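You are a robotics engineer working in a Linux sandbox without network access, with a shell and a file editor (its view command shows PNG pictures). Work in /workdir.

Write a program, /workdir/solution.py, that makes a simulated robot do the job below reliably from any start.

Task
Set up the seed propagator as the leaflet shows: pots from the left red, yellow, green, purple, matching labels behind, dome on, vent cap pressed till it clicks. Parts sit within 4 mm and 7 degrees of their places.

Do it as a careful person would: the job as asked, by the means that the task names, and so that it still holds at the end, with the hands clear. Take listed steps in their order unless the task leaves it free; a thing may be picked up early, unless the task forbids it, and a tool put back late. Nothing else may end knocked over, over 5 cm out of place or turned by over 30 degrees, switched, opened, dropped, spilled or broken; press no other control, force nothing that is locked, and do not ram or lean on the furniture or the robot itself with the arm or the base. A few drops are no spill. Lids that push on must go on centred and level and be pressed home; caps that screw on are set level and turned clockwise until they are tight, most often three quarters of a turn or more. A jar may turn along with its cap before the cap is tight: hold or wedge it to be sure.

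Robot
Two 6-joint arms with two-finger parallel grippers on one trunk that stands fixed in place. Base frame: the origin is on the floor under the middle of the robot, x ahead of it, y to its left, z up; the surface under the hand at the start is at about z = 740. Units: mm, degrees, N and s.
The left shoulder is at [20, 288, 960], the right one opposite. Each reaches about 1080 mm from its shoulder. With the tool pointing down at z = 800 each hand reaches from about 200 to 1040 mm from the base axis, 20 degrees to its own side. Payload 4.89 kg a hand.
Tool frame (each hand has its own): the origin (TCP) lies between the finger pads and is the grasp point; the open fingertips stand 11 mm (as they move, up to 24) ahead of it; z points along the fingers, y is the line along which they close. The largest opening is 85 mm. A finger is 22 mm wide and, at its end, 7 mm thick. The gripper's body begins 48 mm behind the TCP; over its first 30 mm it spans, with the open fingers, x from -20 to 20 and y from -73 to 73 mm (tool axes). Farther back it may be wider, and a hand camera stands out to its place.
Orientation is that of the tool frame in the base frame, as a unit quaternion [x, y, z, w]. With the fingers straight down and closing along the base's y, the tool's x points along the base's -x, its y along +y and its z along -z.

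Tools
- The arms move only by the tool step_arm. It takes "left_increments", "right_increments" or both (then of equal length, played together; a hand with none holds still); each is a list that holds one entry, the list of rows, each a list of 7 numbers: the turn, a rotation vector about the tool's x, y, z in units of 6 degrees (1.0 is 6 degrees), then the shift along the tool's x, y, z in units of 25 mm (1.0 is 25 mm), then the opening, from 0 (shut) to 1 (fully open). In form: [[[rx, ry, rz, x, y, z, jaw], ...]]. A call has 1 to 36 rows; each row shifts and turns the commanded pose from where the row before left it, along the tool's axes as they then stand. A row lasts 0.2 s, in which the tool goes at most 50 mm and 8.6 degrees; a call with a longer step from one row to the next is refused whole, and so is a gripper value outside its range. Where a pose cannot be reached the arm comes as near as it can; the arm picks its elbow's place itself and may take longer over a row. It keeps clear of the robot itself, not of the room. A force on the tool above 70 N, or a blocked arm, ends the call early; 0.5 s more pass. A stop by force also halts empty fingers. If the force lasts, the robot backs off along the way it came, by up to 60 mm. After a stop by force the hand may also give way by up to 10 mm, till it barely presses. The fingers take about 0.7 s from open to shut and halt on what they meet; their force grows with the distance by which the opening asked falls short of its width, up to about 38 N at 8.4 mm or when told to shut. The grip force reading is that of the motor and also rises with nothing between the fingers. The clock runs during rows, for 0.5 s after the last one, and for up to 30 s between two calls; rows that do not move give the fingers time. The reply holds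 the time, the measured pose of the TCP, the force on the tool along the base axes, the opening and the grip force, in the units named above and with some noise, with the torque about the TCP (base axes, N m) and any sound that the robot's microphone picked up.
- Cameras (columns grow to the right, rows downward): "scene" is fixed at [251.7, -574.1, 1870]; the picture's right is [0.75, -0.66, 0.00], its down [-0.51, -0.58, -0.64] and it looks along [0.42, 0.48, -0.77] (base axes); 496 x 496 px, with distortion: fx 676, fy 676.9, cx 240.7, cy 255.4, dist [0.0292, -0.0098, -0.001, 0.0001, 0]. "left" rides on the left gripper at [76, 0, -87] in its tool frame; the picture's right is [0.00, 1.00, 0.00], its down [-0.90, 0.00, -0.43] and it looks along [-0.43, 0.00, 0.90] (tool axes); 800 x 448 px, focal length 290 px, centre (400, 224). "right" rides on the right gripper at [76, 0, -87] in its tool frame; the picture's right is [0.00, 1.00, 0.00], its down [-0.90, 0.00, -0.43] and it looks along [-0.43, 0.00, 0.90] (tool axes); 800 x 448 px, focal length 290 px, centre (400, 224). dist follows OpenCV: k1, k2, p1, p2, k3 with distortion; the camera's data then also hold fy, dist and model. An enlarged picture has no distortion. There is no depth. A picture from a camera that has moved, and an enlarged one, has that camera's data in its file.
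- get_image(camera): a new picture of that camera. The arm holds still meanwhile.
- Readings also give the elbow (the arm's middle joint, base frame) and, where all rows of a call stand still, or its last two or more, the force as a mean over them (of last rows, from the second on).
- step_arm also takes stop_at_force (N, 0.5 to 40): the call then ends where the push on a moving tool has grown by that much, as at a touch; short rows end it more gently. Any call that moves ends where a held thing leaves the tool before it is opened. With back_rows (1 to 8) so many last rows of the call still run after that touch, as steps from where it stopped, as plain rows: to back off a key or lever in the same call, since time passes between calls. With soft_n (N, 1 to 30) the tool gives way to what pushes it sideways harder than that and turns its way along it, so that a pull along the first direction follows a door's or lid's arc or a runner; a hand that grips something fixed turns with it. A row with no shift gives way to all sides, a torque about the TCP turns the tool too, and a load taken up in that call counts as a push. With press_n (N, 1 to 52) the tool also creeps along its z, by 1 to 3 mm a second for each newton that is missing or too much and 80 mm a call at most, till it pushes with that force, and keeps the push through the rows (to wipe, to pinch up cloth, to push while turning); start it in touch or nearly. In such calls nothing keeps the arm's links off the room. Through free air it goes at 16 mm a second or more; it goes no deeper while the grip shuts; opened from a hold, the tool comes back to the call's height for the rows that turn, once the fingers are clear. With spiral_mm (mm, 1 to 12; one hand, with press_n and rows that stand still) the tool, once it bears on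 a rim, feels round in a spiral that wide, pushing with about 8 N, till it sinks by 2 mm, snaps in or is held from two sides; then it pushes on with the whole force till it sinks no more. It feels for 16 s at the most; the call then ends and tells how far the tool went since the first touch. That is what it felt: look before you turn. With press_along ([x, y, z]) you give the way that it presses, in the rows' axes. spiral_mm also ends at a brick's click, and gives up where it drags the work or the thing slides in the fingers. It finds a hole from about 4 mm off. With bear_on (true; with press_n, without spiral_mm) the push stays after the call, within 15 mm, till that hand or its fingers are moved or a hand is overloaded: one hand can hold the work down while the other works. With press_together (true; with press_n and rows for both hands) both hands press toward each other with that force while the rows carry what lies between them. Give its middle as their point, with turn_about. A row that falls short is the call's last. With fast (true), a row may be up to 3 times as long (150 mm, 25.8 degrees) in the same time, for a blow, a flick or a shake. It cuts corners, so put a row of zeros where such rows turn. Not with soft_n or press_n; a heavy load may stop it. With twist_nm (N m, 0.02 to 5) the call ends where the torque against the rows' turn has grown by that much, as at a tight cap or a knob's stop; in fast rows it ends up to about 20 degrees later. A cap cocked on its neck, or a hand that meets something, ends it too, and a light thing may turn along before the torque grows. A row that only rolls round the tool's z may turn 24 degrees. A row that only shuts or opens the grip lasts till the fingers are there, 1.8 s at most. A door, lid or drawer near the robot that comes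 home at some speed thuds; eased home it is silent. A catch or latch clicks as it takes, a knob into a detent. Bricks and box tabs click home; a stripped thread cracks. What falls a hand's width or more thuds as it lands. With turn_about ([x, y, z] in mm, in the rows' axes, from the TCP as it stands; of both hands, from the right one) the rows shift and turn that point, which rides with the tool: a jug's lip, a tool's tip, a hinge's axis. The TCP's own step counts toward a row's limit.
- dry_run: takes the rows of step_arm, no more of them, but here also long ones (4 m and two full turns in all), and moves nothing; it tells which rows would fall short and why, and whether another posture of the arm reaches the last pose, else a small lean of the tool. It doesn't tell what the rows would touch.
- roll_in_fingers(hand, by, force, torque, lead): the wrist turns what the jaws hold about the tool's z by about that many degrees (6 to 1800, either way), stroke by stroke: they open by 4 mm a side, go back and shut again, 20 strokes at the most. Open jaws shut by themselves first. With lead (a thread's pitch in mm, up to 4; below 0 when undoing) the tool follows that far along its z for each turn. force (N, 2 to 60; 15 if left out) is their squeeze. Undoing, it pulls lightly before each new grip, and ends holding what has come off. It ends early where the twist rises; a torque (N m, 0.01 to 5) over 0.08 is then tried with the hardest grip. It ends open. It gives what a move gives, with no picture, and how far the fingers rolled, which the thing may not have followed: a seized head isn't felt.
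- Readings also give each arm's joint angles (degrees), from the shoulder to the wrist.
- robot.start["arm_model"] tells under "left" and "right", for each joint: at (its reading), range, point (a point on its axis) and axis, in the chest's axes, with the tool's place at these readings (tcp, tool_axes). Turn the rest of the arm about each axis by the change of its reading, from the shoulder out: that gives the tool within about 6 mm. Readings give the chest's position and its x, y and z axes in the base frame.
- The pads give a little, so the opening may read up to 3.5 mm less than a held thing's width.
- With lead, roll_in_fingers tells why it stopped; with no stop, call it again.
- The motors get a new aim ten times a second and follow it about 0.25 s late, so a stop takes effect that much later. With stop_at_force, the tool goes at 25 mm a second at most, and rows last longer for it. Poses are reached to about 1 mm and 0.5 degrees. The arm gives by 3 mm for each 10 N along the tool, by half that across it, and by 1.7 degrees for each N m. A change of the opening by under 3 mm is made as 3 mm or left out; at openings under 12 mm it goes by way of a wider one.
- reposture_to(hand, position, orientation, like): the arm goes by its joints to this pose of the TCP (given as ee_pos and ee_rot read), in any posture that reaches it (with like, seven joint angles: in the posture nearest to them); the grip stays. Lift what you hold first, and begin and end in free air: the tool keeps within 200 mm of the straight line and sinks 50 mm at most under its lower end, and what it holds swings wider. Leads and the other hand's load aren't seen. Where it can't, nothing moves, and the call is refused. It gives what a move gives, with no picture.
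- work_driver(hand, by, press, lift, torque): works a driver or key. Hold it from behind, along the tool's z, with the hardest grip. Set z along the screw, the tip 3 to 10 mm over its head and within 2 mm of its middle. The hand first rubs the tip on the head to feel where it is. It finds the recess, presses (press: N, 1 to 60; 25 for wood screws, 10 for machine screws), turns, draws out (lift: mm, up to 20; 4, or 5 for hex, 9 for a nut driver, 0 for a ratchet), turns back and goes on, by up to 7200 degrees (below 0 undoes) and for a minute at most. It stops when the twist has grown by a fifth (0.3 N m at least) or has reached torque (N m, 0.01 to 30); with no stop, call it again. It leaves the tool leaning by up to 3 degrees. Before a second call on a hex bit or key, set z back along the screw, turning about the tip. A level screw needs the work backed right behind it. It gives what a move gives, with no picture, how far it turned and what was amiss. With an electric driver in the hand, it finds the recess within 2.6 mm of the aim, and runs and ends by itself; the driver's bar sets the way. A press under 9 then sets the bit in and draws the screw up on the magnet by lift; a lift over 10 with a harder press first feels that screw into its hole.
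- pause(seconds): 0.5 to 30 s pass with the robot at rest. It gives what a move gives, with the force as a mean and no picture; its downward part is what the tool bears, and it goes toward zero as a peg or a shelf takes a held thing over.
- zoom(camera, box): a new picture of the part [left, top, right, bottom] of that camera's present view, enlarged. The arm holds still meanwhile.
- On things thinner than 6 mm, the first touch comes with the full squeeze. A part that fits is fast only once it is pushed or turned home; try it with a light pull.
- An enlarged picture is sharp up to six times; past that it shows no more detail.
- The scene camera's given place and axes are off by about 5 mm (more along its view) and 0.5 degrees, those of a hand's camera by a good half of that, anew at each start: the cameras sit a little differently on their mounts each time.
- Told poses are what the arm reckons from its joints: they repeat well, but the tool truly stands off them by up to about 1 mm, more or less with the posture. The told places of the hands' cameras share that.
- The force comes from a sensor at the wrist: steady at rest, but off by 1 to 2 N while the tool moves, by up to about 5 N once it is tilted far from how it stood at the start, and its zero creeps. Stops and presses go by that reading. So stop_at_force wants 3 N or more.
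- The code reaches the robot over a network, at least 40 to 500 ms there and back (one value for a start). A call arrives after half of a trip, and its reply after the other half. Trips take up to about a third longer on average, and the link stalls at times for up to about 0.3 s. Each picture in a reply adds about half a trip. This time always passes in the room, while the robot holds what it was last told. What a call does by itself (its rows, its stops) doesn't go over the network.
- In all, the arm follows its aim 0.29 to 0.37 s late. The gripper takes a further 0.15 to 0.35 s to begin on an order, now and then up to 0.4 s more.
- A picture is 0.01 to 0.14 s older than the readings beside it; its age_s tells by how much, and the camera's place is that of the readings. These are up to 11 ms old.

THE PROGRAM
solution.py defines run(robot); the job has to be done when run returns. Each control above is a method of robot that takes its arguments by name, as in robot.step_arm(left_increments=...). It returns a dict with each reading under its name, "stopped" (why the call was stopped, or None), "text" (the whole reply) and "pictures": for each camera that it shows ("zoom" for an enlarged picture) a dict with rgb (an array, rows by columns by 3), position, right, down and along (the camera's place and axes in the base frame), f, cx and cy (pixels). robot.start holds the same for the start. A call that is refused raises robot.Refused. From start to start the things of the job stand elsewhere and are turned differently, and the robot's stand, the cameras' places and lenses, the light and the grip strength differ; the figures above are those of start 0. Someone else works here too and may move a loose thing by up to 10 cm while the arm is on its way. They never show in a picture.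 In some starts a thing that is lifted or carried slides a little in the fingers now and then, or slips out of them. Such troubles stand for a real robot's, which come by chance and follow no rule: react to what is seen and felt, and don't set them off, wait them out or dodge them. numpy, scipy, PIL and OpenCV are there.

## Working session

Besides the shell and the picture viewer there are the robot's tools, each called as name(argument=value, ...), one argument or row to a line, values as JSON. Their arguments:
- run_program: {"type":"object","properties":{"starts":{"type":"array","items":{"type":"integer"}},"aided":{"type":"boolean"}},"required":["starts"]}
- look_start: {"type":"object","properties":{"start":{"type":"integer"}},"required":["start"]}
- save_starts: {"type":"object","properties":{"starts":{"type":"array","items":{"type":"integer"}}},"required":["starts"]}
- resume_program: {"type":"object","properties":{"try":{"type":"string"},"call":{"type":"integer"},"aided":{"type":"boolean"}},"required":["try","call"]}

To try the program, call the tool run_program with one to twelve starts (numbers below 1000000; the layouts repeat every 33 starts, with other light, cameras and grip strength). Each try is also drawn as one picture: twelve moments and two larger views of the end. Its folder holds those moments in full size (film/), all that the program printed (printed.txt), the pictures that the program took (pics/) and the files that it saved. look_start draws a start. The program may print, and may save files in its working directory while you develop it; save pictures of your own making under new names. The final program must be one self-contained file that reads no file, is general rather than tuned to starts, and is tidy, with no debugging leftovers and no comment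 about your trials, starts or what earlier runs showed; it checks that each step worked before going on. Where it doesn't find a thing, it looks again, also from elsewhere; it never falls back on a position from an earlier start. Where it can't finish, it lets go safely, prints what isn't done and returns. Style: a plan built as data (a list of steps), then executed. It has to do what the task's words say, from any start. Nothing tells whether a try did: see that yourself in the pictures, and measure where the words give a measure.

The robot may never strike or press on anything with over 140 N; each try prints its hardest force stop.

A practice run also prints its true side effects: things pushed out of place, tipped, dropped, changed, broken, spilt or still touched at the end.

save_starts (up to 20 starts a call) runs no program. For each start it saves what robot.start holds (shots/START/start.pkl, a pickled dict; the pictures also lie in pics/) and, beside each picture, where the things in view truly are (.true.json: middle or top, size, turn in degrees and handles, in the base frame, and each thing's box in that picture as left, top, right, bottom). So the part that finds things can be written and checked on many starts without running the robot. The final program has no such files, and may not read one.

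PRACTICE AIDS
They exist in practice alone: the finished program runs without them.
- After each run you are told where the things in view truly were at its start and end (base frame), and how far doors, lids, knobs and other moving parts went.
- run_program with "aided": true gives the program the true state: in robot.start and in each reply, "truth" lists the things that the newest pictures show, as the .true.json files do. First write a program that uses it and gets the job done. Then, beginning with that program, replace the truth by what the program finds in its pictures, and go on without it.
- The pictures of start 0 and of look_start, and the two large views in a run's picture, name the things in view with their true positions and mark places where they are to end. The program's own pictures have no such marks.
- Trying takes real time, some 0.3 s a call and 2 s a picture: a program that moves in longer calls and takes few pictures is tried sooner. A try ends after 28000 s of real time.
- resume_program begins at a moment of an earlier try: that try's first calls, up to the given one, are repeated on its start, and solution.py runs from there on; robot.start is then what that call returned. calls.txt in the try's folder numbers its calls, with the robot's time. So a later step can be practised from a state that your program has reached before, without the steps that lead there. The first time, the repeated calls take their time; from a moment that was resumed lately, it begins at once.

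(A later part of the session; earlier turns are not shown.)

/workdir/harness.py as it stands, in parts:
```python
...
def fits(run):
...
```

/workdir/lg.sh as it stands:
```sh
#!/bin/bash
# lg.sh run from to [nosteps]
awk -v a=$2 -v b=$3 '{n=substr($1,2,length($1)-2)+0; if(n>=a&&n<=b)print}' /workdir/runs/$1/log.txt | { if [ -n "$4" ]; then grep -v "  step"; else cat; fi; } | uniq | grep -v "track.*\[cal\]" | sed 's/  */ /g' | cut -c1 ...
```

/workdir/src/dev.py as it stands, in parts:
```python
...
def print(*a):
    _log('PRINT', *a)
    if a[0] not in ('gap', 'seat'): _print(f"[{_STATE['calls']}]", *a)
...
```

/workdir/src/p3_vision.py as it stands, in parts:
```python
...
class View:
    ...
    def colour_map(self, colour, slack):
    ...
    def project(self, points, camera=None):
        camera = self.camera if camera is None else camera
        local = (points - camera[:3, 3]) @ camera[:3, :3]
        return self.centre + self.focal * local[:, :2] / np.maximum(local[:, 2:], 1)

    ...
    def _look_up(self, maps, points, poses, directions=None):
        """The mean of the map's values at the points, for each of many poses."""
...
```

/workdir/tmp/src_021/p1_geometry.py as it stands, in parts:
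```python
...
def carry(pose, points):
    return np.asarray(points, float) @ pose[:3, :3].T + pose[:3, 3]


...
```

run_program(
  starts=[125,130,131,132,133,134,135,136],
  aided=true,
)

```text
start 125: the program ran to its end; ended at 938 s after 403 calls; force stops 0; side effects: none; picture: runs/025_start125/film.png
truly, at the start (base frame, mm): stoneware trough middle [802.0, 140.0, 766.0], turned -90.0 degrees; pot plate middle [817.0, 376.0, 769.0], turned 0.0 degrees; clear dome middle [831.0, 568.0, 796.0], turned 8.0 degrees; red seedling pot middle [801.0, -162.0, 778.0], turned -6.0 degrees; tomato label middle [857.0, -77.0, 773.0], turned -90.0 degrees; yellow seedling pot middle [705.0, -77.0, 778.0], turned -90.0 degrees; pepper label middle [899.0, -163.0, 773.0], turned -90.0 degrees; green seedling pot middle [792.0, -77.0, 778.0], turned -90.0 degrees; basil label middle [857.0, -163.0, 773.0], turned -90.0 degrees; purple seedling pot middle [679.0, -158.0, 778.0], turned -30.0 degrees; eggplant label middle [899.0, -77.0, 773.0], turned -90.0 degrees; vent cap middle [945.0, -120.0, 760.0], turned -90.0 degrees; dome board middle [817.0, 440.0, 746.0], turned -90.0 degrees; seedling board middle [817.0, -120.0, 753.0], turned -90.0 degrees
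truly, at the end (base frame, mm): stoneware trough middle [802.0, 140.0, 766.0], turned -90.0 degrees; pot plate middle [802.0, 141.0, 795.0], turned -90.0 degrees; clear dome middle [801.0, 141.0, 828.0], turned -90.0 degrees; red seedling pot middle [792.0, 253.0, 775.0], turned 154.0 degrees; tomato label middle [833.0, 252.0, 800.0], turned -90.0 degrees; yellow seedling pot middle [792.0, 185.0, 775.0], turned -100.0 degrees; pepper label middle [833.0, 186.0, 800.0], turned -89.0 degrees; green seedling pot middle [792.0, 96.0, 775.0], turned -66.0 degrees; basil label middle [833.0, 96.0, 800.0], turned 90.0 degrees; purple seedling pot middle [792.0, 30.0, 775.0], turned -50.0 degrees; eggplant label middle [833.0, 29.0, 800.0], turned -90.0 degrees; vent cap middle [801.0, 141.0, 876.0], turned -72.0 degrees
victims {'purple label', 'green label', 'plate', 'green pot', 'cap'}
[67] Trying to set the plate into the trough: EXP dropped the plate.
[148] Trying to set the green pot in: EXP dropped the green pot.
[240] Trying to stick the green label in: EXP dropped the green label.
[289] Trying to stick the purple label in: EXP dropped the purple label.
[368] Trying to set the vent cap on: EXP dropped the cap.
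calls 403 cpu 197

start 130: the program ran to its end; ended at 877 s after 409 calls; force stops 0; side effects: none; picture: runs/025_start130/film.png
truly, at the start (base frame, mm): stoneware trough middle [802.0, 140.0, 766.0], turned -90.0 degrees; pot plate middle [817.0, 376.0, 769.0], turned 0.0 degrees; clear dome middle [817.0, 504.0, 798.0], turned 0.0 degrees; red seedling pot middle [792.0, -163.0, 778.0], turned -90.0 degrees; tomato label middle [857.0, -77.0, 773.0], turned -90.0 degrees; yellow seedling pot middle [705.0, -77.0, 778.0], turned -90.0 degrees; pepper label middle [899.0, -163.0, 773.0], turned -90.0 degrees; green seedling pot middle [792.0, -77.0, 778.0], turned -90.0 degrees; basil label middle [857.0, -163.0, 773.0], turned -90.0 degrees; purple seedling pot middle [705.0, -163.0, 778.0], turned -90.0 degrees; eggplant label middle [899.0, -77.0, 773.0], turned -90.0 degrees; vent cap middle [945.0, -120.0, 760.0], turned -90.0 degrees; dome board middle [817.0, 440.0, 746.0], turned -90.0 degrees; seedling board middle [817.0, -120.0, 753.0], turned -90.0 degrees
truly, at the end (base frame, mm): stoneware trough middle [802.0, 140.0, 766.0], turned -90.0 degrees; pot plate middle [803.0, 140.0, 795.0], turned -90.0 degrees; clear dome middle [802.0, 140.0, 828.0], turned -90.0 degrees; red seedling pot middle [794.0, 251.0, 775.0], turned -10.0 degrees; tomato label middle [834.0, 251.0, 800.0], turned 87.0 degrees; yellow seedling pot middle [793.0, 185.0, 775.0], turned -100.0 degrees; pepper label middle [834.0, 185.0, 800.0], turned -91.0 degrees; green seedling pot middle [793.0, 95.0, 775.0], turned -29.0 degrees; basil label middle [834.0, 95.0, 800.0], turned -87.0 degrees; purple seedling pot middle [794.0, 29.0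, 775.0], turned -110.0 degrees; eggplant label middle [834.0, 29.0, 800.0], turned 90.0 degrees; vent cap middle [802.0, 140.0, 876.0], turned -66.0 degrees; laundry lamp switch middle [590.0, 766.0, 1101.0], turned to 12.0 degrees (shut -12.0, open 12.0)
truly, parts that move: laundry lamp switch turns from -12 (shut) to 12 (open) degrees: 12 at the start, 12 to 12 on the way, 12 at the end
victims {'cap', 'purple label', 'red label', 'plate', 'green pot'}
[63] Trying to set the plate into the trough: EXP dropped the plate.
[144] Trying to set the green pot in: EXP dropped the green pot.
[200] Trying to stick the red label in: EXP dropped the red label.
[281] Trying to stick the purple label in: EXP dropped the purple label.
[302] Trying to stick the purple label in: the purple label had to be laid aside for a new grasp.
[373] Trying to set the vent cap on: EXP dropped the cap.
calls 409 cpu 188

start 131: the program ran to its end; ended at 870 s after 419 calls; force stops 0; side effects: none; picture: runs/025_start131/film.png
truly, at the start (base frame, mm): stoneware trough middle [802.0, 140.0, 766.0], turned -90.0 degrees; pot plate middle [817.0, 376.0, 769.0], turned 0.0 degrees; clear dome middle [817.0, 504.0, 798.0], turned 0.0 degrees; red seedling pot middle [792.0, -163.0, 778.0], turned -90.0 degrees; tomato label middle [857.0, -77.0, 773.0], turned -90.0 degrees; yellow seedling pot middle [705.0, -77.0, 778.0], turned -90.0 degrees; pepper label middle [899.0, -163.0, 773.0], turned -90.0 degrees; green seedling pot middle [792.0, -77.0, 778.0], turned -90.0 degrees; basil label middle [857.0, -163.0, 773.0], turned -90.0 degrees; purple seedling pot middle [705.0, -163.0, 778.0], turned -90.0 degrees; eggplant label middle [899.0, -77.0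, 773.0], turned -90.0 degrees; vent cap middle [945.0, -120.0, 760.0], turned -90.0 degrees; seedling board middle [817.0, -120.0, 753.0], turned -90.0 degrees; dome board middle [817.0, 440.0, 746.0], turned -90.0 degrees
truly, at the end (base frame, mm): stoneware trough middle [802.0, 140.0, 766.0], turned -90.0 degrees; pot plate middle [803.0, 139.0, 795.0], turned -90.0 degrees; clear dome middle [803.0, 139.0, 828.0], turned -90.0 degrees; red seedling pot middle [793.0, 251.0, 775.0], turned 70.0 degrees; tomato label middle [834.0, 251.0, 800.0], turned -90.0 degrees; yellow seedling pot middle [793.0, 183.0, 775.0], turned -100.0 degrees; pepper label middle [834.0, 185.0, 800.0], turned -90.0 degrees; green seedling pot middle [793.0, 95.0, 775.0], turned -20.0 degrees; basil label middle [834.0, 94.0, 800.0], turned -90.0 degrees; purple seedling pot middle [793.0, 27.0, 775.0], turned -106.0 degrees; eggplant label middle [834.0, 29.0, 800.0], turned -90.0 degrees; vent cap middle [803.0, 139.0, 876.0], turned -67.0 degrees
victims {'purple label', 'purple pot', 'red label', 'plate', 'cap'}
[63] Trying to set the plate into the trough: EXP dropped the plate.
[160] Trying to set the purple pot in: EXP dropped the purple pot.
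[200] Trying to stick the red label in: EXP dropped the red label.
[214] Trying to stick the red label in: the jaws shut to 29 mm on the red label.
[309] Trying to stick the purple label in: EXP dropped the purple label.
[386] Trying to set the vent cap on: EXP dropped the cap.
calls 419 cpu 183

start 132: the program ran to its end; ended at 1101 s after 452 calls; force stops 0; side effects: none; picture: runs/025_start132/film.png
truly, at the start (base frame, mm): stoneware trough middle [886.0, 82.0, 766.0], turned -87.0 degrees; pot plate middle [817.0, 326.0, 769.0], turned 0.0 degrees; clear dome middle [817.0, 454.0, 798.0], turned 0.0 degrees; red seedling pot middle [792.0, -213.0, 778.0], turned -90.0 degrees; tomato label middle [857.0, -127.0, 773.0], turned -90.0 degrees; yellow seedling pot middle [705.0, -127.0, 778.0], turned -90.0 degrees; pepper label middle [899.0, -213.0, 773.0], turned -90.0 degrees; green seedling pot middle [783.0, -134.0, 778.0], turned 88.0 degrees; basil label middle [857.0, -213.0, 773.0], turned -90.0 degrees; purple seedling pot middle [705.0, -213.0, 778.0], turned -90.0 degrees; eggplant label middle [899.0, -127.0, 773.0], turned -90.0 degrees; vent cap middle [945.0, -170.0, 760.0], turned -90.0 degrees; seedling board middle [817.0, -170.0, 753.0], turned -90.0 degrees; dome board middle [817.0, 390.0, 746.0], turned -90.0 degrees; yellow t-shirt middle [987.0, -385.0, 746.0], its own corners (two of the hem, then the upper outer ends) [[821.0, -509.0, 742.0], [1153.0, -509.0, 742.0], [1055.0, -406.0, 745.0], [918.0, -401.0, 745.0]], the middle of its top edge [987.0, -485.0, 746.0], 51% lying open
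truly, at the end (base frame, mm): stoneware trough middle [886.0, 83.0, 766.0], turned -87.0 degrees; pot plate middle [887.0, 83.0, 795.0], turned -88.0 degrees; clear dome middle [886.0, 83.0, 828.0], turned -87.0 degrees; red seedling pot middle [872.0, 194.0, 775.0], turned -17.0 degrees; tomato label middle [913.0, 195.0, 800.0], turned -88.0 degrees; yellow seedling pot middle [876.0, 127.0, 775.0], turned -84.0 degrees; pepper label middle [916.0, 130.0, 800.0], turned -89.0 degrees; green seedling pot middle [879.0, 38.0, 775.0], turned 159.0 degrees; basil label middle [920.0, 39.0, 800.0], turned -88.0 degrees; purple seedling pot middle [882.0, -29.0, 775.0], turned -98.0 degrees; eggplant label middle [922.0, -26.0, 800.0], turned -87.0 degrees; vent cap middle [886.0, 83.0, 876.0], turned -88.0 degrees; dome board middle [817.0, 390.0, 746.0], turned -90.0 degrees
victims {'', 'yellow pot', 'cap', 'yellow label', 'red label'}
[100] Trying to set the yellow pot in: EXP dropped the yellow pot.
[188] Trying to stick the red label in: EXP dropped the red label.
[209] Trying to stick the red label in: the fingers met something on their way to the red label.
[215] Trying to stick the red label in: the fingers met something on their way to the red label.
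[229] Trying to stick the yellow label in: EXP dropped the yellow label.
[242] Trying to stick the yellow label in: the yellow label slipped out of the fingers.
[328] Trying to stick the red label in: the red label isn't between the fingers.
[343] Trying to stick the red label in: the red label had to be laid aside for a new grasp.
[418] Trying to set the vent cap on: EXP dropped the cap.
calls 452 cpu 213

start 133: the program ran to its end; ended at 993 s after 457 calls; force stops 0; side effects: none; picture: runs/025_start133/film.png
truly, at the start (base frame, mm): stoneware trough middle [802.0, 90.0, 766.0], turned -90.0 degrees; pot plate middle [817.0, 326.0, 769.0], turned 0.0 degrees; clear dome middle [817.0, 454.0, 798.0], turned 0.0 degrees; red seedling pot middle [791.0, -212.0, 778.0], turned -88.0 degrees; tomato label middle [852.0, -123.0, 773.0], turned -88.0 degrees; yellow seedling pot middle [700.0, -129.0, 778.0], turned -88.0 degrees; pepper label middle [898.0, -207.0, 773.0], turned -88.0 degrees; green seedling pot middle [787.0, -126.0, 778.0], turned -88.0 degrees; basil label middle [856.0, -209.0, 773.0], turned -88.0 degrees; purple seedling pot middle [704.0, -215.0, 778.0], turned -88.0 degrees; eggplant label middle [894.0, -121.0, 773.0], turned -88.0 degrees; vent cap middle [942.0, -162.0, 760.0], turned -88.0 degrees; seedling board middle [814.0, -168.0, 753.0], turned -88.0 degrees; yellow t-shirt middle [987.0, -385.0, 746.0], its own corners (two of the hem, then the upper outer ends) [[821.0, -509.0, 742.0], [1153.0, -509.0, 742.0], [1055.0, -406.0, 745.0], [918.0, -401.0, 745.0]], the middle of its top edge [987.0, -485.0, 746.0], 51% lying open
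truly, at the end (base frame, mm): stoneware trough middle [802.0, 90.0, 766.0], turned -90.0 degrees; pot plate middle [803.0, 90.0, 795.0], turned -90.0 degrees; clear dome middle [802.0, 91.0, 828.0], turned -90.0 degrees; red seedling pot middle [793.0, 201.0, 775.0], turned -51.0 degrees; tomato label middle [834.0, 202.0, 800.0], turned -90.0 degrees; yellow seedling pot middle [793.0, 135.0, 775.0], turned -97.0 degrees; pepper label middle [833.0, 135.0, 800.0], turned -91.0 degrees; green seedling pot middle [792.0, 45.0, 775.0], turned -62.0 degrees; basil label middle [834.0, 46.0, 800.0], turned -90.0 degrees; purple seedling pot middle [793.0, -20.0, 775.0], turned -48.0 degrees; eggplant label middle [834.0, -21.0, 800.0], turned -89.0 degrees; vent cap middle [802.0, 91.0, 876.0], turned 66.0 degrees; dome board middle [817.0, 390.0, 746.0], turned -90.0 degrees
victims {'green pot', 'plate', 'cap', 'yellow label', 'green label'}
[65] Trying to set the plate into the trough: EXP dropped the plate.
[102] Trying to set the red pot in: the red pot slipped out of the fingers.
[161] Trying to set the green pot in: EXP dropped the green pot.
[237] Trying to stick the yellow label in: EXP dropped the yellow label.
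[289] Trying to stick the green label in: EXP dropped the green label.
[356] Trying to put the dome on: the dome slipped out of the fingers.
[396] Trying to set the vent cap on: EXP dropped the cap.
[411] Trying to set the vent cap on: the cap slipped out of the fingers.
calls 457 cpu 229

start 134: the program ran to its end; ended at 926 s after 422 calls; force stops 0; side effects: none; picture: runs/025_start134/film.png
truly, at the start (base frame, mm): stoneware trough middle [802.0, 240.0, 766.0], turned -90.0 degrees; pot plate middle [817.0, 476.0, 769.0], turned 0.0 degrees; clear dome middle [797.0, 669.0, 798.0], turned -29.0 degrees; red seedling pot middle [792.0, -63.0, 778.0], turned -90.0 degrees; tomato label middle [857.0, 23.0, 773.0], turned -90.0 degrees; yellow seedling pot middle [705.0, 23.0, 778.0], turned -90.0 degrees; pepper label middle [899.0, -63.0, 773.0], turned -90.0 degrees; green seedling pot middle [792.0, 23.0, 778.0], turned -90.0 degrees; basil label middle [857.0, -63.0, 773.0], turned -90.0 degrees; purple seedling pot middle [705.0, -63.0, 778.0], turned -90.0 degrees; eggplant label middle [899.0, 23.0, 773.0], turned -90.0 degrees; vent cap middle [945.0, -20.0, 760.0], turned -90.0 degrees
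truly, at the end (base frame, mm): stoneware trough middle [802.0, 240.0, 766.0], turned -90.0 degrees; pot plate middle [803.0, 240.0, 795.0], turned -90.0 degrees; clear dome middle [804.0, 241.0, 828.0], turned -90.0 degrees; red seedling pot middle [793.0, 352.0, 775.0], turned 93.0 degrees; tomato label middle [834.0, 352.0, 800.0], turned -90.0 degrees; yellow seedling pot middle [794.0, 286.0, 775.0], turned -110.0 degrees; pepper label middle [834.0, 285.0, 800.0], turned -91.0 degrees; green seedling pot middle [794.0, 195.0, 775.0], turned -30.0 degrees; basil label middle [834.0, 196.0, 800.0], turned -91.0 degrees; purple seedling pot middle [793.0, 130.0, 775.0], turned -105.0 degrees; eggplant label middle [834.0, 130.0, 800.0], turned -90.0 degrees; vent cap middle [804.0, 241.0, 876.0], turned -71.0 degrees
victims {'', 'yellow label', 'red label', 'cap', 'red pot'}
[85] Trying to set the red pot in: EXP dropped the red pot.
[107] Trying to set the red pot in: the red pot had to be laid aside for a new grasp.
[206] Trying to stick the red label in: EXP dropped the red label.
[257] Trying to stick the yellow label in: EXP dropped the yellow label.
[277] Trying to stick the yellow label in: the yellow label had to be laid aside for a new grasp.
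[388] Trying to set the vent cap on: EXP dropped the cap.
calls 422 cpu 210

start 135: the program ran to its end; ended at 4007 s after 1231 calls; force stops 0; side effects: none; picture: runs/025_start135/film.png
truly, at the start (base frame, mm): stoneware trough middle [802.0, 140.0, 766.0], turned -90.0 degrees; pot plate middle [817.0, 376.0, 769.0], turned 0.0 degrees; clear dome middle [826.0, 498.0, 798.0], turned -178.0 degrees; red seedling pot middle [792.0, -163.0, 778.0], turned -90.0 degrees; tomato label middle [857.0, -77.0, 773.0], turned -90.0 degrees; yellow seedling pot middle [705.0, -77.0, 778.0], turned -90.0 degrees; pepper label middle [899.0, -163.0, 773.0], turned -90.0 degrees; green seedling pot middle [792.0, -77.0, 778.0], turned -90.0 degrees; basil label middle [857.0, -163.0, 773.0], turned -90.0 degrees; purple seedling pot middle [681.0, -150.0, 778.0], turned -99.0 degrees; eggplant label middle [899.0, -77.0, 773.0], turned -90.0 degrees; vent cap middle [945.0, -120.0, 760.0], turned -90.0 degrees; seedling board middle [817.0, -120.0, 753.0], turned -90.0 degrees
truly, at the end (base frame, mm): stoneware trough middle [802.0, 140.0, 766.0], turned -90.0 degrees; pot plate middle [803.0, 140.0, 795.0], turned -90.0 degrees; clear dome middle [802.0, 140.0, 828.0], turned 90.0 degrees; red seedling pot middle [793.0, 251.0, 775.0], turned 74.0 degrees; tomato label middle [834.0, 251.0, 800.0], turned -90.0 degrees; yellow seedling pot middle [793.0, 186.0, 775.0], turned -97.0 degrees; pepper label middle [834.0, 185.0, 800.0], turned 89.0 degrees; green seedling pot middle [793.0, 96.0, 775.0], turned -20.0 degrees; basil label middle [834.0, 95.0, 800.0], turned -89.0 degrees; purple seedling pot middle [793.0, 29.0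, 775.0], turned -120.0 degrees; eggplant label middle [834.0, 29.0, 800.0], turned 90.0 degrees; vent cap middle [570.0, -118.0, 748.0], turned -142.0 degrees
victims {'purple label', 'cap', 'dome', 'yellow label', 'yellow pot'}
[59] Trying to set the plate into the trough: the plate slipped out of the fingers.
[118] Trying to set the yellow pot in: EXP dropped the yellow pot.
[212] Trying to stick the yellow label in: EXP dropped the yellow label.
[248] Trying to stick the yellow label in: neither hand can take the yellow label to its place.
[278] Trying to stick the yellow label in: neither hand can take the yellow label to its place.
[310] Trying to stick the purple label in: EXP dropped the purple label.
[330] Trying to stick the purple label in: the purple label didn't show in the fingers.
[432] Trying to put the dome on: EXP dropped the dome.
[469] Trying to set the vent cap on: EXP dropped the cap.
[489] Trying to set the vent cap on: the cap had to be laid aside for a new grasp.
[578] Trying to set the vent cap on: the cap is nowhere to be seen.
[668] Trying to set the vent cap on: the cap is nowhere to be seen.
[758] Trying to set the vent cap on: the cap is nowhere to be seen.
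[870] Trying to set the vent cap on: the cap is nowhere to be seen.
[960] Trying to set the vent cap on: the cap is nowhere to be seen.
[1050] Trying to set the vent cap on: the cap is nowhere to be seen.
[1140] Trying to set the vent cap on: the cap is nowhere to be seen.
[1230] Trying to set the vent cap on: the cap is nowhere to be seen.
[1231] Not done: set the vent cap on; press the vent cap home; take the hands away
calls 1231 cpu 1906

start 136: the program ran to its end; ended at 975 s after 434 calls; force stops 0; side effects: none; picture: runs/025_start136/film.png
truly, at the start (base frame, mm): stoneware trough middle [802.0, 140.0, 766.0], turned -90.0 degrees; pot plate middle [817.0, 376.0, 769.0], turned 0.0 degrees; clear dome middle [817.0, 504.0, 798.0], turned 0.0 degrees; red seedling pot middle [779.0, -175.0, 778.0], turned -118.0 degrees; tomato label middle [857.0, -77.0, 773.0], turned -90.0 degrees; yellow seedling pot middle [705.0, -77.0, 778.0], turned -90.0 degrees; pepper label middle [899.0, -163.0, 773.0], turned -90.0 degrees; green seedling pot middle [792.0, -77.0, 778.0], turned -90.0 degrees; basil label middle [857.0, -163.0, 773.0], turned -90.0 degrees; purple seedling pot middle [705.0, -163.0, 778.0], turned -90.0 degrees; eggplant label middle [899.0, -77.0, 773.0], turned -90.0 degrees; vent cap middle [945.0, -120.0, 760.0], turned -90.0 degrees; seedling board middle [817.0, -120.0, 753.0], turned -90.0 degrees; dome board middle [817.0, 440.0, 746.0], turned -90.0 degrees
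truly, at the end (base frame, mm): stoneware trough middle [802.0, 140.0, 766.0], turned -90.0 degrees; pot plate middle [803.0, 141.0, 795.0], turned -90.0 degrees; clear dome middle [802.0, 141.0, 828.0], turned -90.0 degrees; red seedling pot middle [794.0, 251.0, 775.0], turned 42.0 degrees; tomato label middle [834.0, 252.0, 800.0], turned -90.0 degrees; yellow seedling pot middle [794.0, 186.0, 775.0], turned -100.0 degrees; pepper label middle [834.0, 186.0, 800.0], turned 91.0 degrees; green seedling pot middle [793.0, 96.0, 775.0], turned -20.0 degrees; basil label middle [834.0, 96.0, 800.0], turned -90.0 degrees; purple seedling pot middle [792.0, 29.0, 775.0], turned -147.0 degrees; eggplant label middle [834.0, 29.0, 800.0], turned 91.0 degrees; vent cap middle [802.0, 141.0, 876.0], turned -72.0 degrees
victims {'dome', 'purple pot', 'cap', 'purple label', 'yellow label'}
[134] Trying to set the purple pot in: EXP dropped the purple pot.
[191] Trying to stick the yellow label in: EXP dropped the yellow label.
[227] Trying to stick the yellow label in: neither hand can take the yellow label to its place.
[254] Trying to stick the yellow label in: the yellow label isn't between the fingers.
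[309] Trying to stick the purple label in: EXP dropped the purple label.
[361] Trying to put the dome on: EXP dropped the dome.
[401] Trying to set the vent cap on: EXP dropped the cap.
calls 434 cpu 206
```

```bash
cd /workdir; ./lg.sh 025_start135 466 505 x | grep -v "h0.00" | cut -c1-170 | head -70
```

```text
[469] PRINT Trying to set the vent cap on: EXP dropped the cap.
[475] search cap no h1.00 s0.37 c0.89 m0.50 [971.1 -98.2 751.2] -0.0 t0.0 ERR [-6.9 -0.2 3.2] 0.0 tilt 0.0/29
[475] search cap no h0.79 s0.38 c0.89 m0.45 [ 979.9 -102.1 740. ] -0.0 t0.0 ERR [ 1.9 -4.1 -8. ] 0.0 tilt 0.0/29
[475] search cap no h1.00 s0.38 c0.93 m0.51 [ 968.6 -100.1 753.2] -0.0 t0.1 ERR [-9.4 -2.1 5.2] 0.0 tilt 0.1/29
[475] search cap no h0.78 s0.40 c0.92 m0.47 [ 979.3 -101.1 740. ] 0.0 t0.0 ERR [ 1.3 -3.1 -8. ] 0.0 tilt 0.0/29
[475] search_fallen cap OK h1.00 s0.92 c0.90 m0.63 [973.5 -99.4 750.4] 48.9 t29.2 ERR [-0.6 -1.3 1.4] 0.0 tilt 29.2/29
[475] route cap 70 [-8. 3. 19.] right w 38 slant 32 rel 57 yaw 16 turn None 2s
[477] track cap OK h1.00 s0.97 c0.87 m0.70 [974.9 -98.9 748.5] 48.7 t28.6 ERR [ 0.7 -0.9 -0.5] 0.0 tilt 28.6/29
[477] track cap OK h1.00 s0.97 c0.87 m0.70 [975. -98.9 748.4] 48.7 t28.6 ERR [ 0.8 -0.8 -0.5] 0.0 tilt 28.6/29
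[481] track cap OK h0.93 s0.75 c0.87 m0.56 [974.4 -99.1 748.4] 48.9 t29.0 ERR [-0.7 -1. -0.6] 0.0 tilt 29.0/28
[481] track cap OK h0.95 s0.74 c0.87 m0.58 [974.2 -99.2 748.5] 49.0 t29.1 ERR [-0.9 -1.1 -0.5] 0.0 tilt 29.1/28
[484] track cap OK h0.96 s0.68 c0.96 m0.51 [975.1 -99.9 766.3] 49.2 t28.2 ERR [-0.2 -0.8 -0.6] 0.0 tilt 28.2/27
[484] track cap OK h0.96 s0.68 c0.96 m0.50 [ 975.1 -100. 766.3] 48.9 t28.0 ERR [-0.1 -0.8 -0.6] 0.0 tilt 28.0/27
[484] track cap OK h0.97 s0.67 c1.00 m0.51 [974.5 -99.6 766. ] 49.4 t30.2 ERR [-0.5 -0.3 -1.1] 0.0 tilt 30.2/27
[484] track cap OK h1.00 s0.54 c0.92 m0.43 [993.5 -89.5 754.6] 49.4 t30.1 ERR [ 18.5 9.7 -12.5] 0.0 tilt 30.1/27
[484] track cap OK h0.96 s0.68 c0.97 m0.51 [975.2 -99.9 766.3] 48.7 t27.9 ERR [-0.1 -0.8 -0.6] 0.0 tilt 27.9/27
[484] track cap no h0.87 s0.34 c0.93 m0.25 [984.3 -95. 760.9] 43.1 t11.9 ERR [ 6.6 3. -5.3] 0.0 tilt 11.9/27
[484] track cap OK h0.97 s0.68 c1.00 m0.49 [974.2 -99.8 766.2] 49.6 t30.1 ERR [-0.8 -0.6 -0.9] 0.0 tilt 30.1/27
[484] track cap OK h0.59 s0.86 c0.60 m0.63 [ 951. -101.1 744.4] 51.5 t38.1 ERR [-23.1 -2. -23.3] 0.0 tilt 38.1/27
[484] route cap 8 [-0. 1. 25.] left w 38 slant 25 rel 5 yaw -27 turn -30 3s
[484] route cap 8 [-3. 4. 27.] right w 38 slant 9 rel 20 yaw 40 turn -10 3s
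[484] route cap 7 [-2. 2. 26.] left w 38 slant 19 rel 10 yaw -40 turn -60 3s
[484] route cap 10 [-3. 4. 27.] right w 38 slant 9 rel 20 yaw 85 turn -10 4s
[484] route cap 8 [-1. 0. 25.] left w 38 slant 24 rel 5 yaw -63 turn -80 3s
[489] PRINT Trying to set the vent cap on: the cap had to be laid aside for a new grasp.
[495] search cap no h1.00 s0.49 c0.48 m0.46 [ 567.6 -113. 752.3] 0.0 t0.0 ERR [-2.4 5. 12.3] 0.0 tilt 0.0/0
[495] search cap OK h1.00 s0.88 c0.39 m0.43 [ 570.2 -118.9 740.4] 0.0 t0.1 ERR [ 0.2 -0.9 0.4] 0.0 tilt 0.1/0
[495] search cap no h1.00 s0.47 c0.17 m0.17 [ 562.5 -119.7 752.2] 0.0 t0.0 ERR [-7.5 -1.7 12.2] 0.0 tilt 0.0/0
[495] search cap no h1.00 s0.38 c0.42 m0.19 [ 561.3 -118.7 740.1] -0.0 t0.0 ERR [-8.7 -0.7 0.1] 0.0 tilt 0.0/0
[495] track cap OK h1.00 s0.84 c0.42 m0.45 [ 570.2 -119. 740.1] 0.0 t0.8 ERR [ 0.1 -1. 0.1] 0.0 tilt 0.8/0
[495] search_fallen cap OK h1.00 s0.84 c0.42 m0.45 [ 570.3 -119.1 740. ] 137.6 t1.3 ERR [ 0.2 -1. 0. ] 0.0 tilt 1.3/0
[501] search cap OK h1.00 s0.79 c0.40 m0.38 [ 567.6 -113.6 751.9] 0.0 t0.0 ERR [-2.4 4.4 11.9] 0.0 tilt 0.0/0
[501] search cap OK h1.00 s0.86 c0.35 m0.35 [ 570. -118.3 741.1] 0.0 t0.1 ERR [-0. -0.3 1.1] 0.0 tilt 0.1/0
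[501] search cap no h1.00 s0.67 c0.17 m0.16 [ 562.4 -118.8 752.1] -0.0 t0.0 ERR [-7.6 -0.8 12.1] 0.0 tilt 0.0/0
[501] search cap no h1.00 s0.95 c0.14 m0.15 [ 569.5 -118.7 740.5] -0.0 t0.0 ERR [-0.5 -0.7 0.5] 0.0 tilt 0.0/0
[501] track cap no h1.00 s0.40 c0.34 m0.20 [ 567.7 -114.1 750.7] 0.0 t0.8 ERR [-2.2 3.9 10.7] 0.0 tilt 0.8/0
[501] track cap OK h1.00 s0.86 c0.45 m0.42 [ 570.2 -119. 740.1] 0.0 t1.3 ERR [ 0. -0.9 0.1] 0.0 tilt 1.3/0
[501] search_fallen cap OK h1.00 s0.86 c0.45 m0.43 [ 570.5 -119.2 739.8] 137.6 t2.4 ERR [ 0.2 -1. -0.2] 0.0 tilt 2.4/0
```

```bash
cd /workdir && for s in 125 130 136; do grep -n "seat purple label" runs/025_start$s/log.txt | tail -1; done
```

```text
614:[329] PRINT seat purple label [111.4  29.4   0.9] 0.3
635:[342] PRINT seat purple label [110.9  29.9   0.9] 0.2
672:[349] PRINT seat purple label [111.4  29.2   1. ] 0.2
```

```bash
cd /workdir && cat > t_g.py <<'EOF'
from harness import *
ims=[]
for f,views,part,others in fits('025_start135'):
    if f['name']=='cap' and f['kind']=='search_fallen' and f['call'] in (495,501):
      for v in views():
        u=v.project(carry(f['got'],part.shape.skin)); c=u.mean(0).astype(int)
        print(f['call'],np.median([v.hsv[int(y),int(x)] for x,y in u[:7]],axis=0), 'halo',v._look_up(v.colour_map('orange',0),part.shape.halo,f['got'][None]))
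        im=cv2.getRectSubPix(np.ascontiguousarray(v.rgb[:,:,::-1]),(160,160),tuple(c.astype(float))); m=cv2.getRectSubPix((v.colour_map('orange',0)*255).astype(np.uint8),(160,160),tuple(c.astype(float)))
        ims.append(np.vstack([im,cv2.cvtColor(m,cv2.COLOR_GRAY2BGR)]))
    if f['call']>501: break
a=cv2.resize(np.hstack(ims),None,fx=1.66,fy=1.66)
b=np.hstack([cv2.imread('runs/025_start125/ov329.jpg'),cv2.imread('runs/025_start136/ov349.jpg')])
cv2.imwrite('tmp/m.png',np.vstack([cv2.resize(a,(1600,a.shape[0])),b]))
EOF
python3 t_g.py
```

```text
495 [ 26.41   0.62 244.96] halo [0.]
495 [ 26.35   0.48 226.96] halo [0.]
495 [ 28.1    0.83 254.14] halo [0.]
501 [ 26.56   0.61 234.12] halo [0.]
501 [ 29.56   0.44 243.12] halo [0.]
501 [ 27.91   0.82 234.4 ] halo [0.]
```

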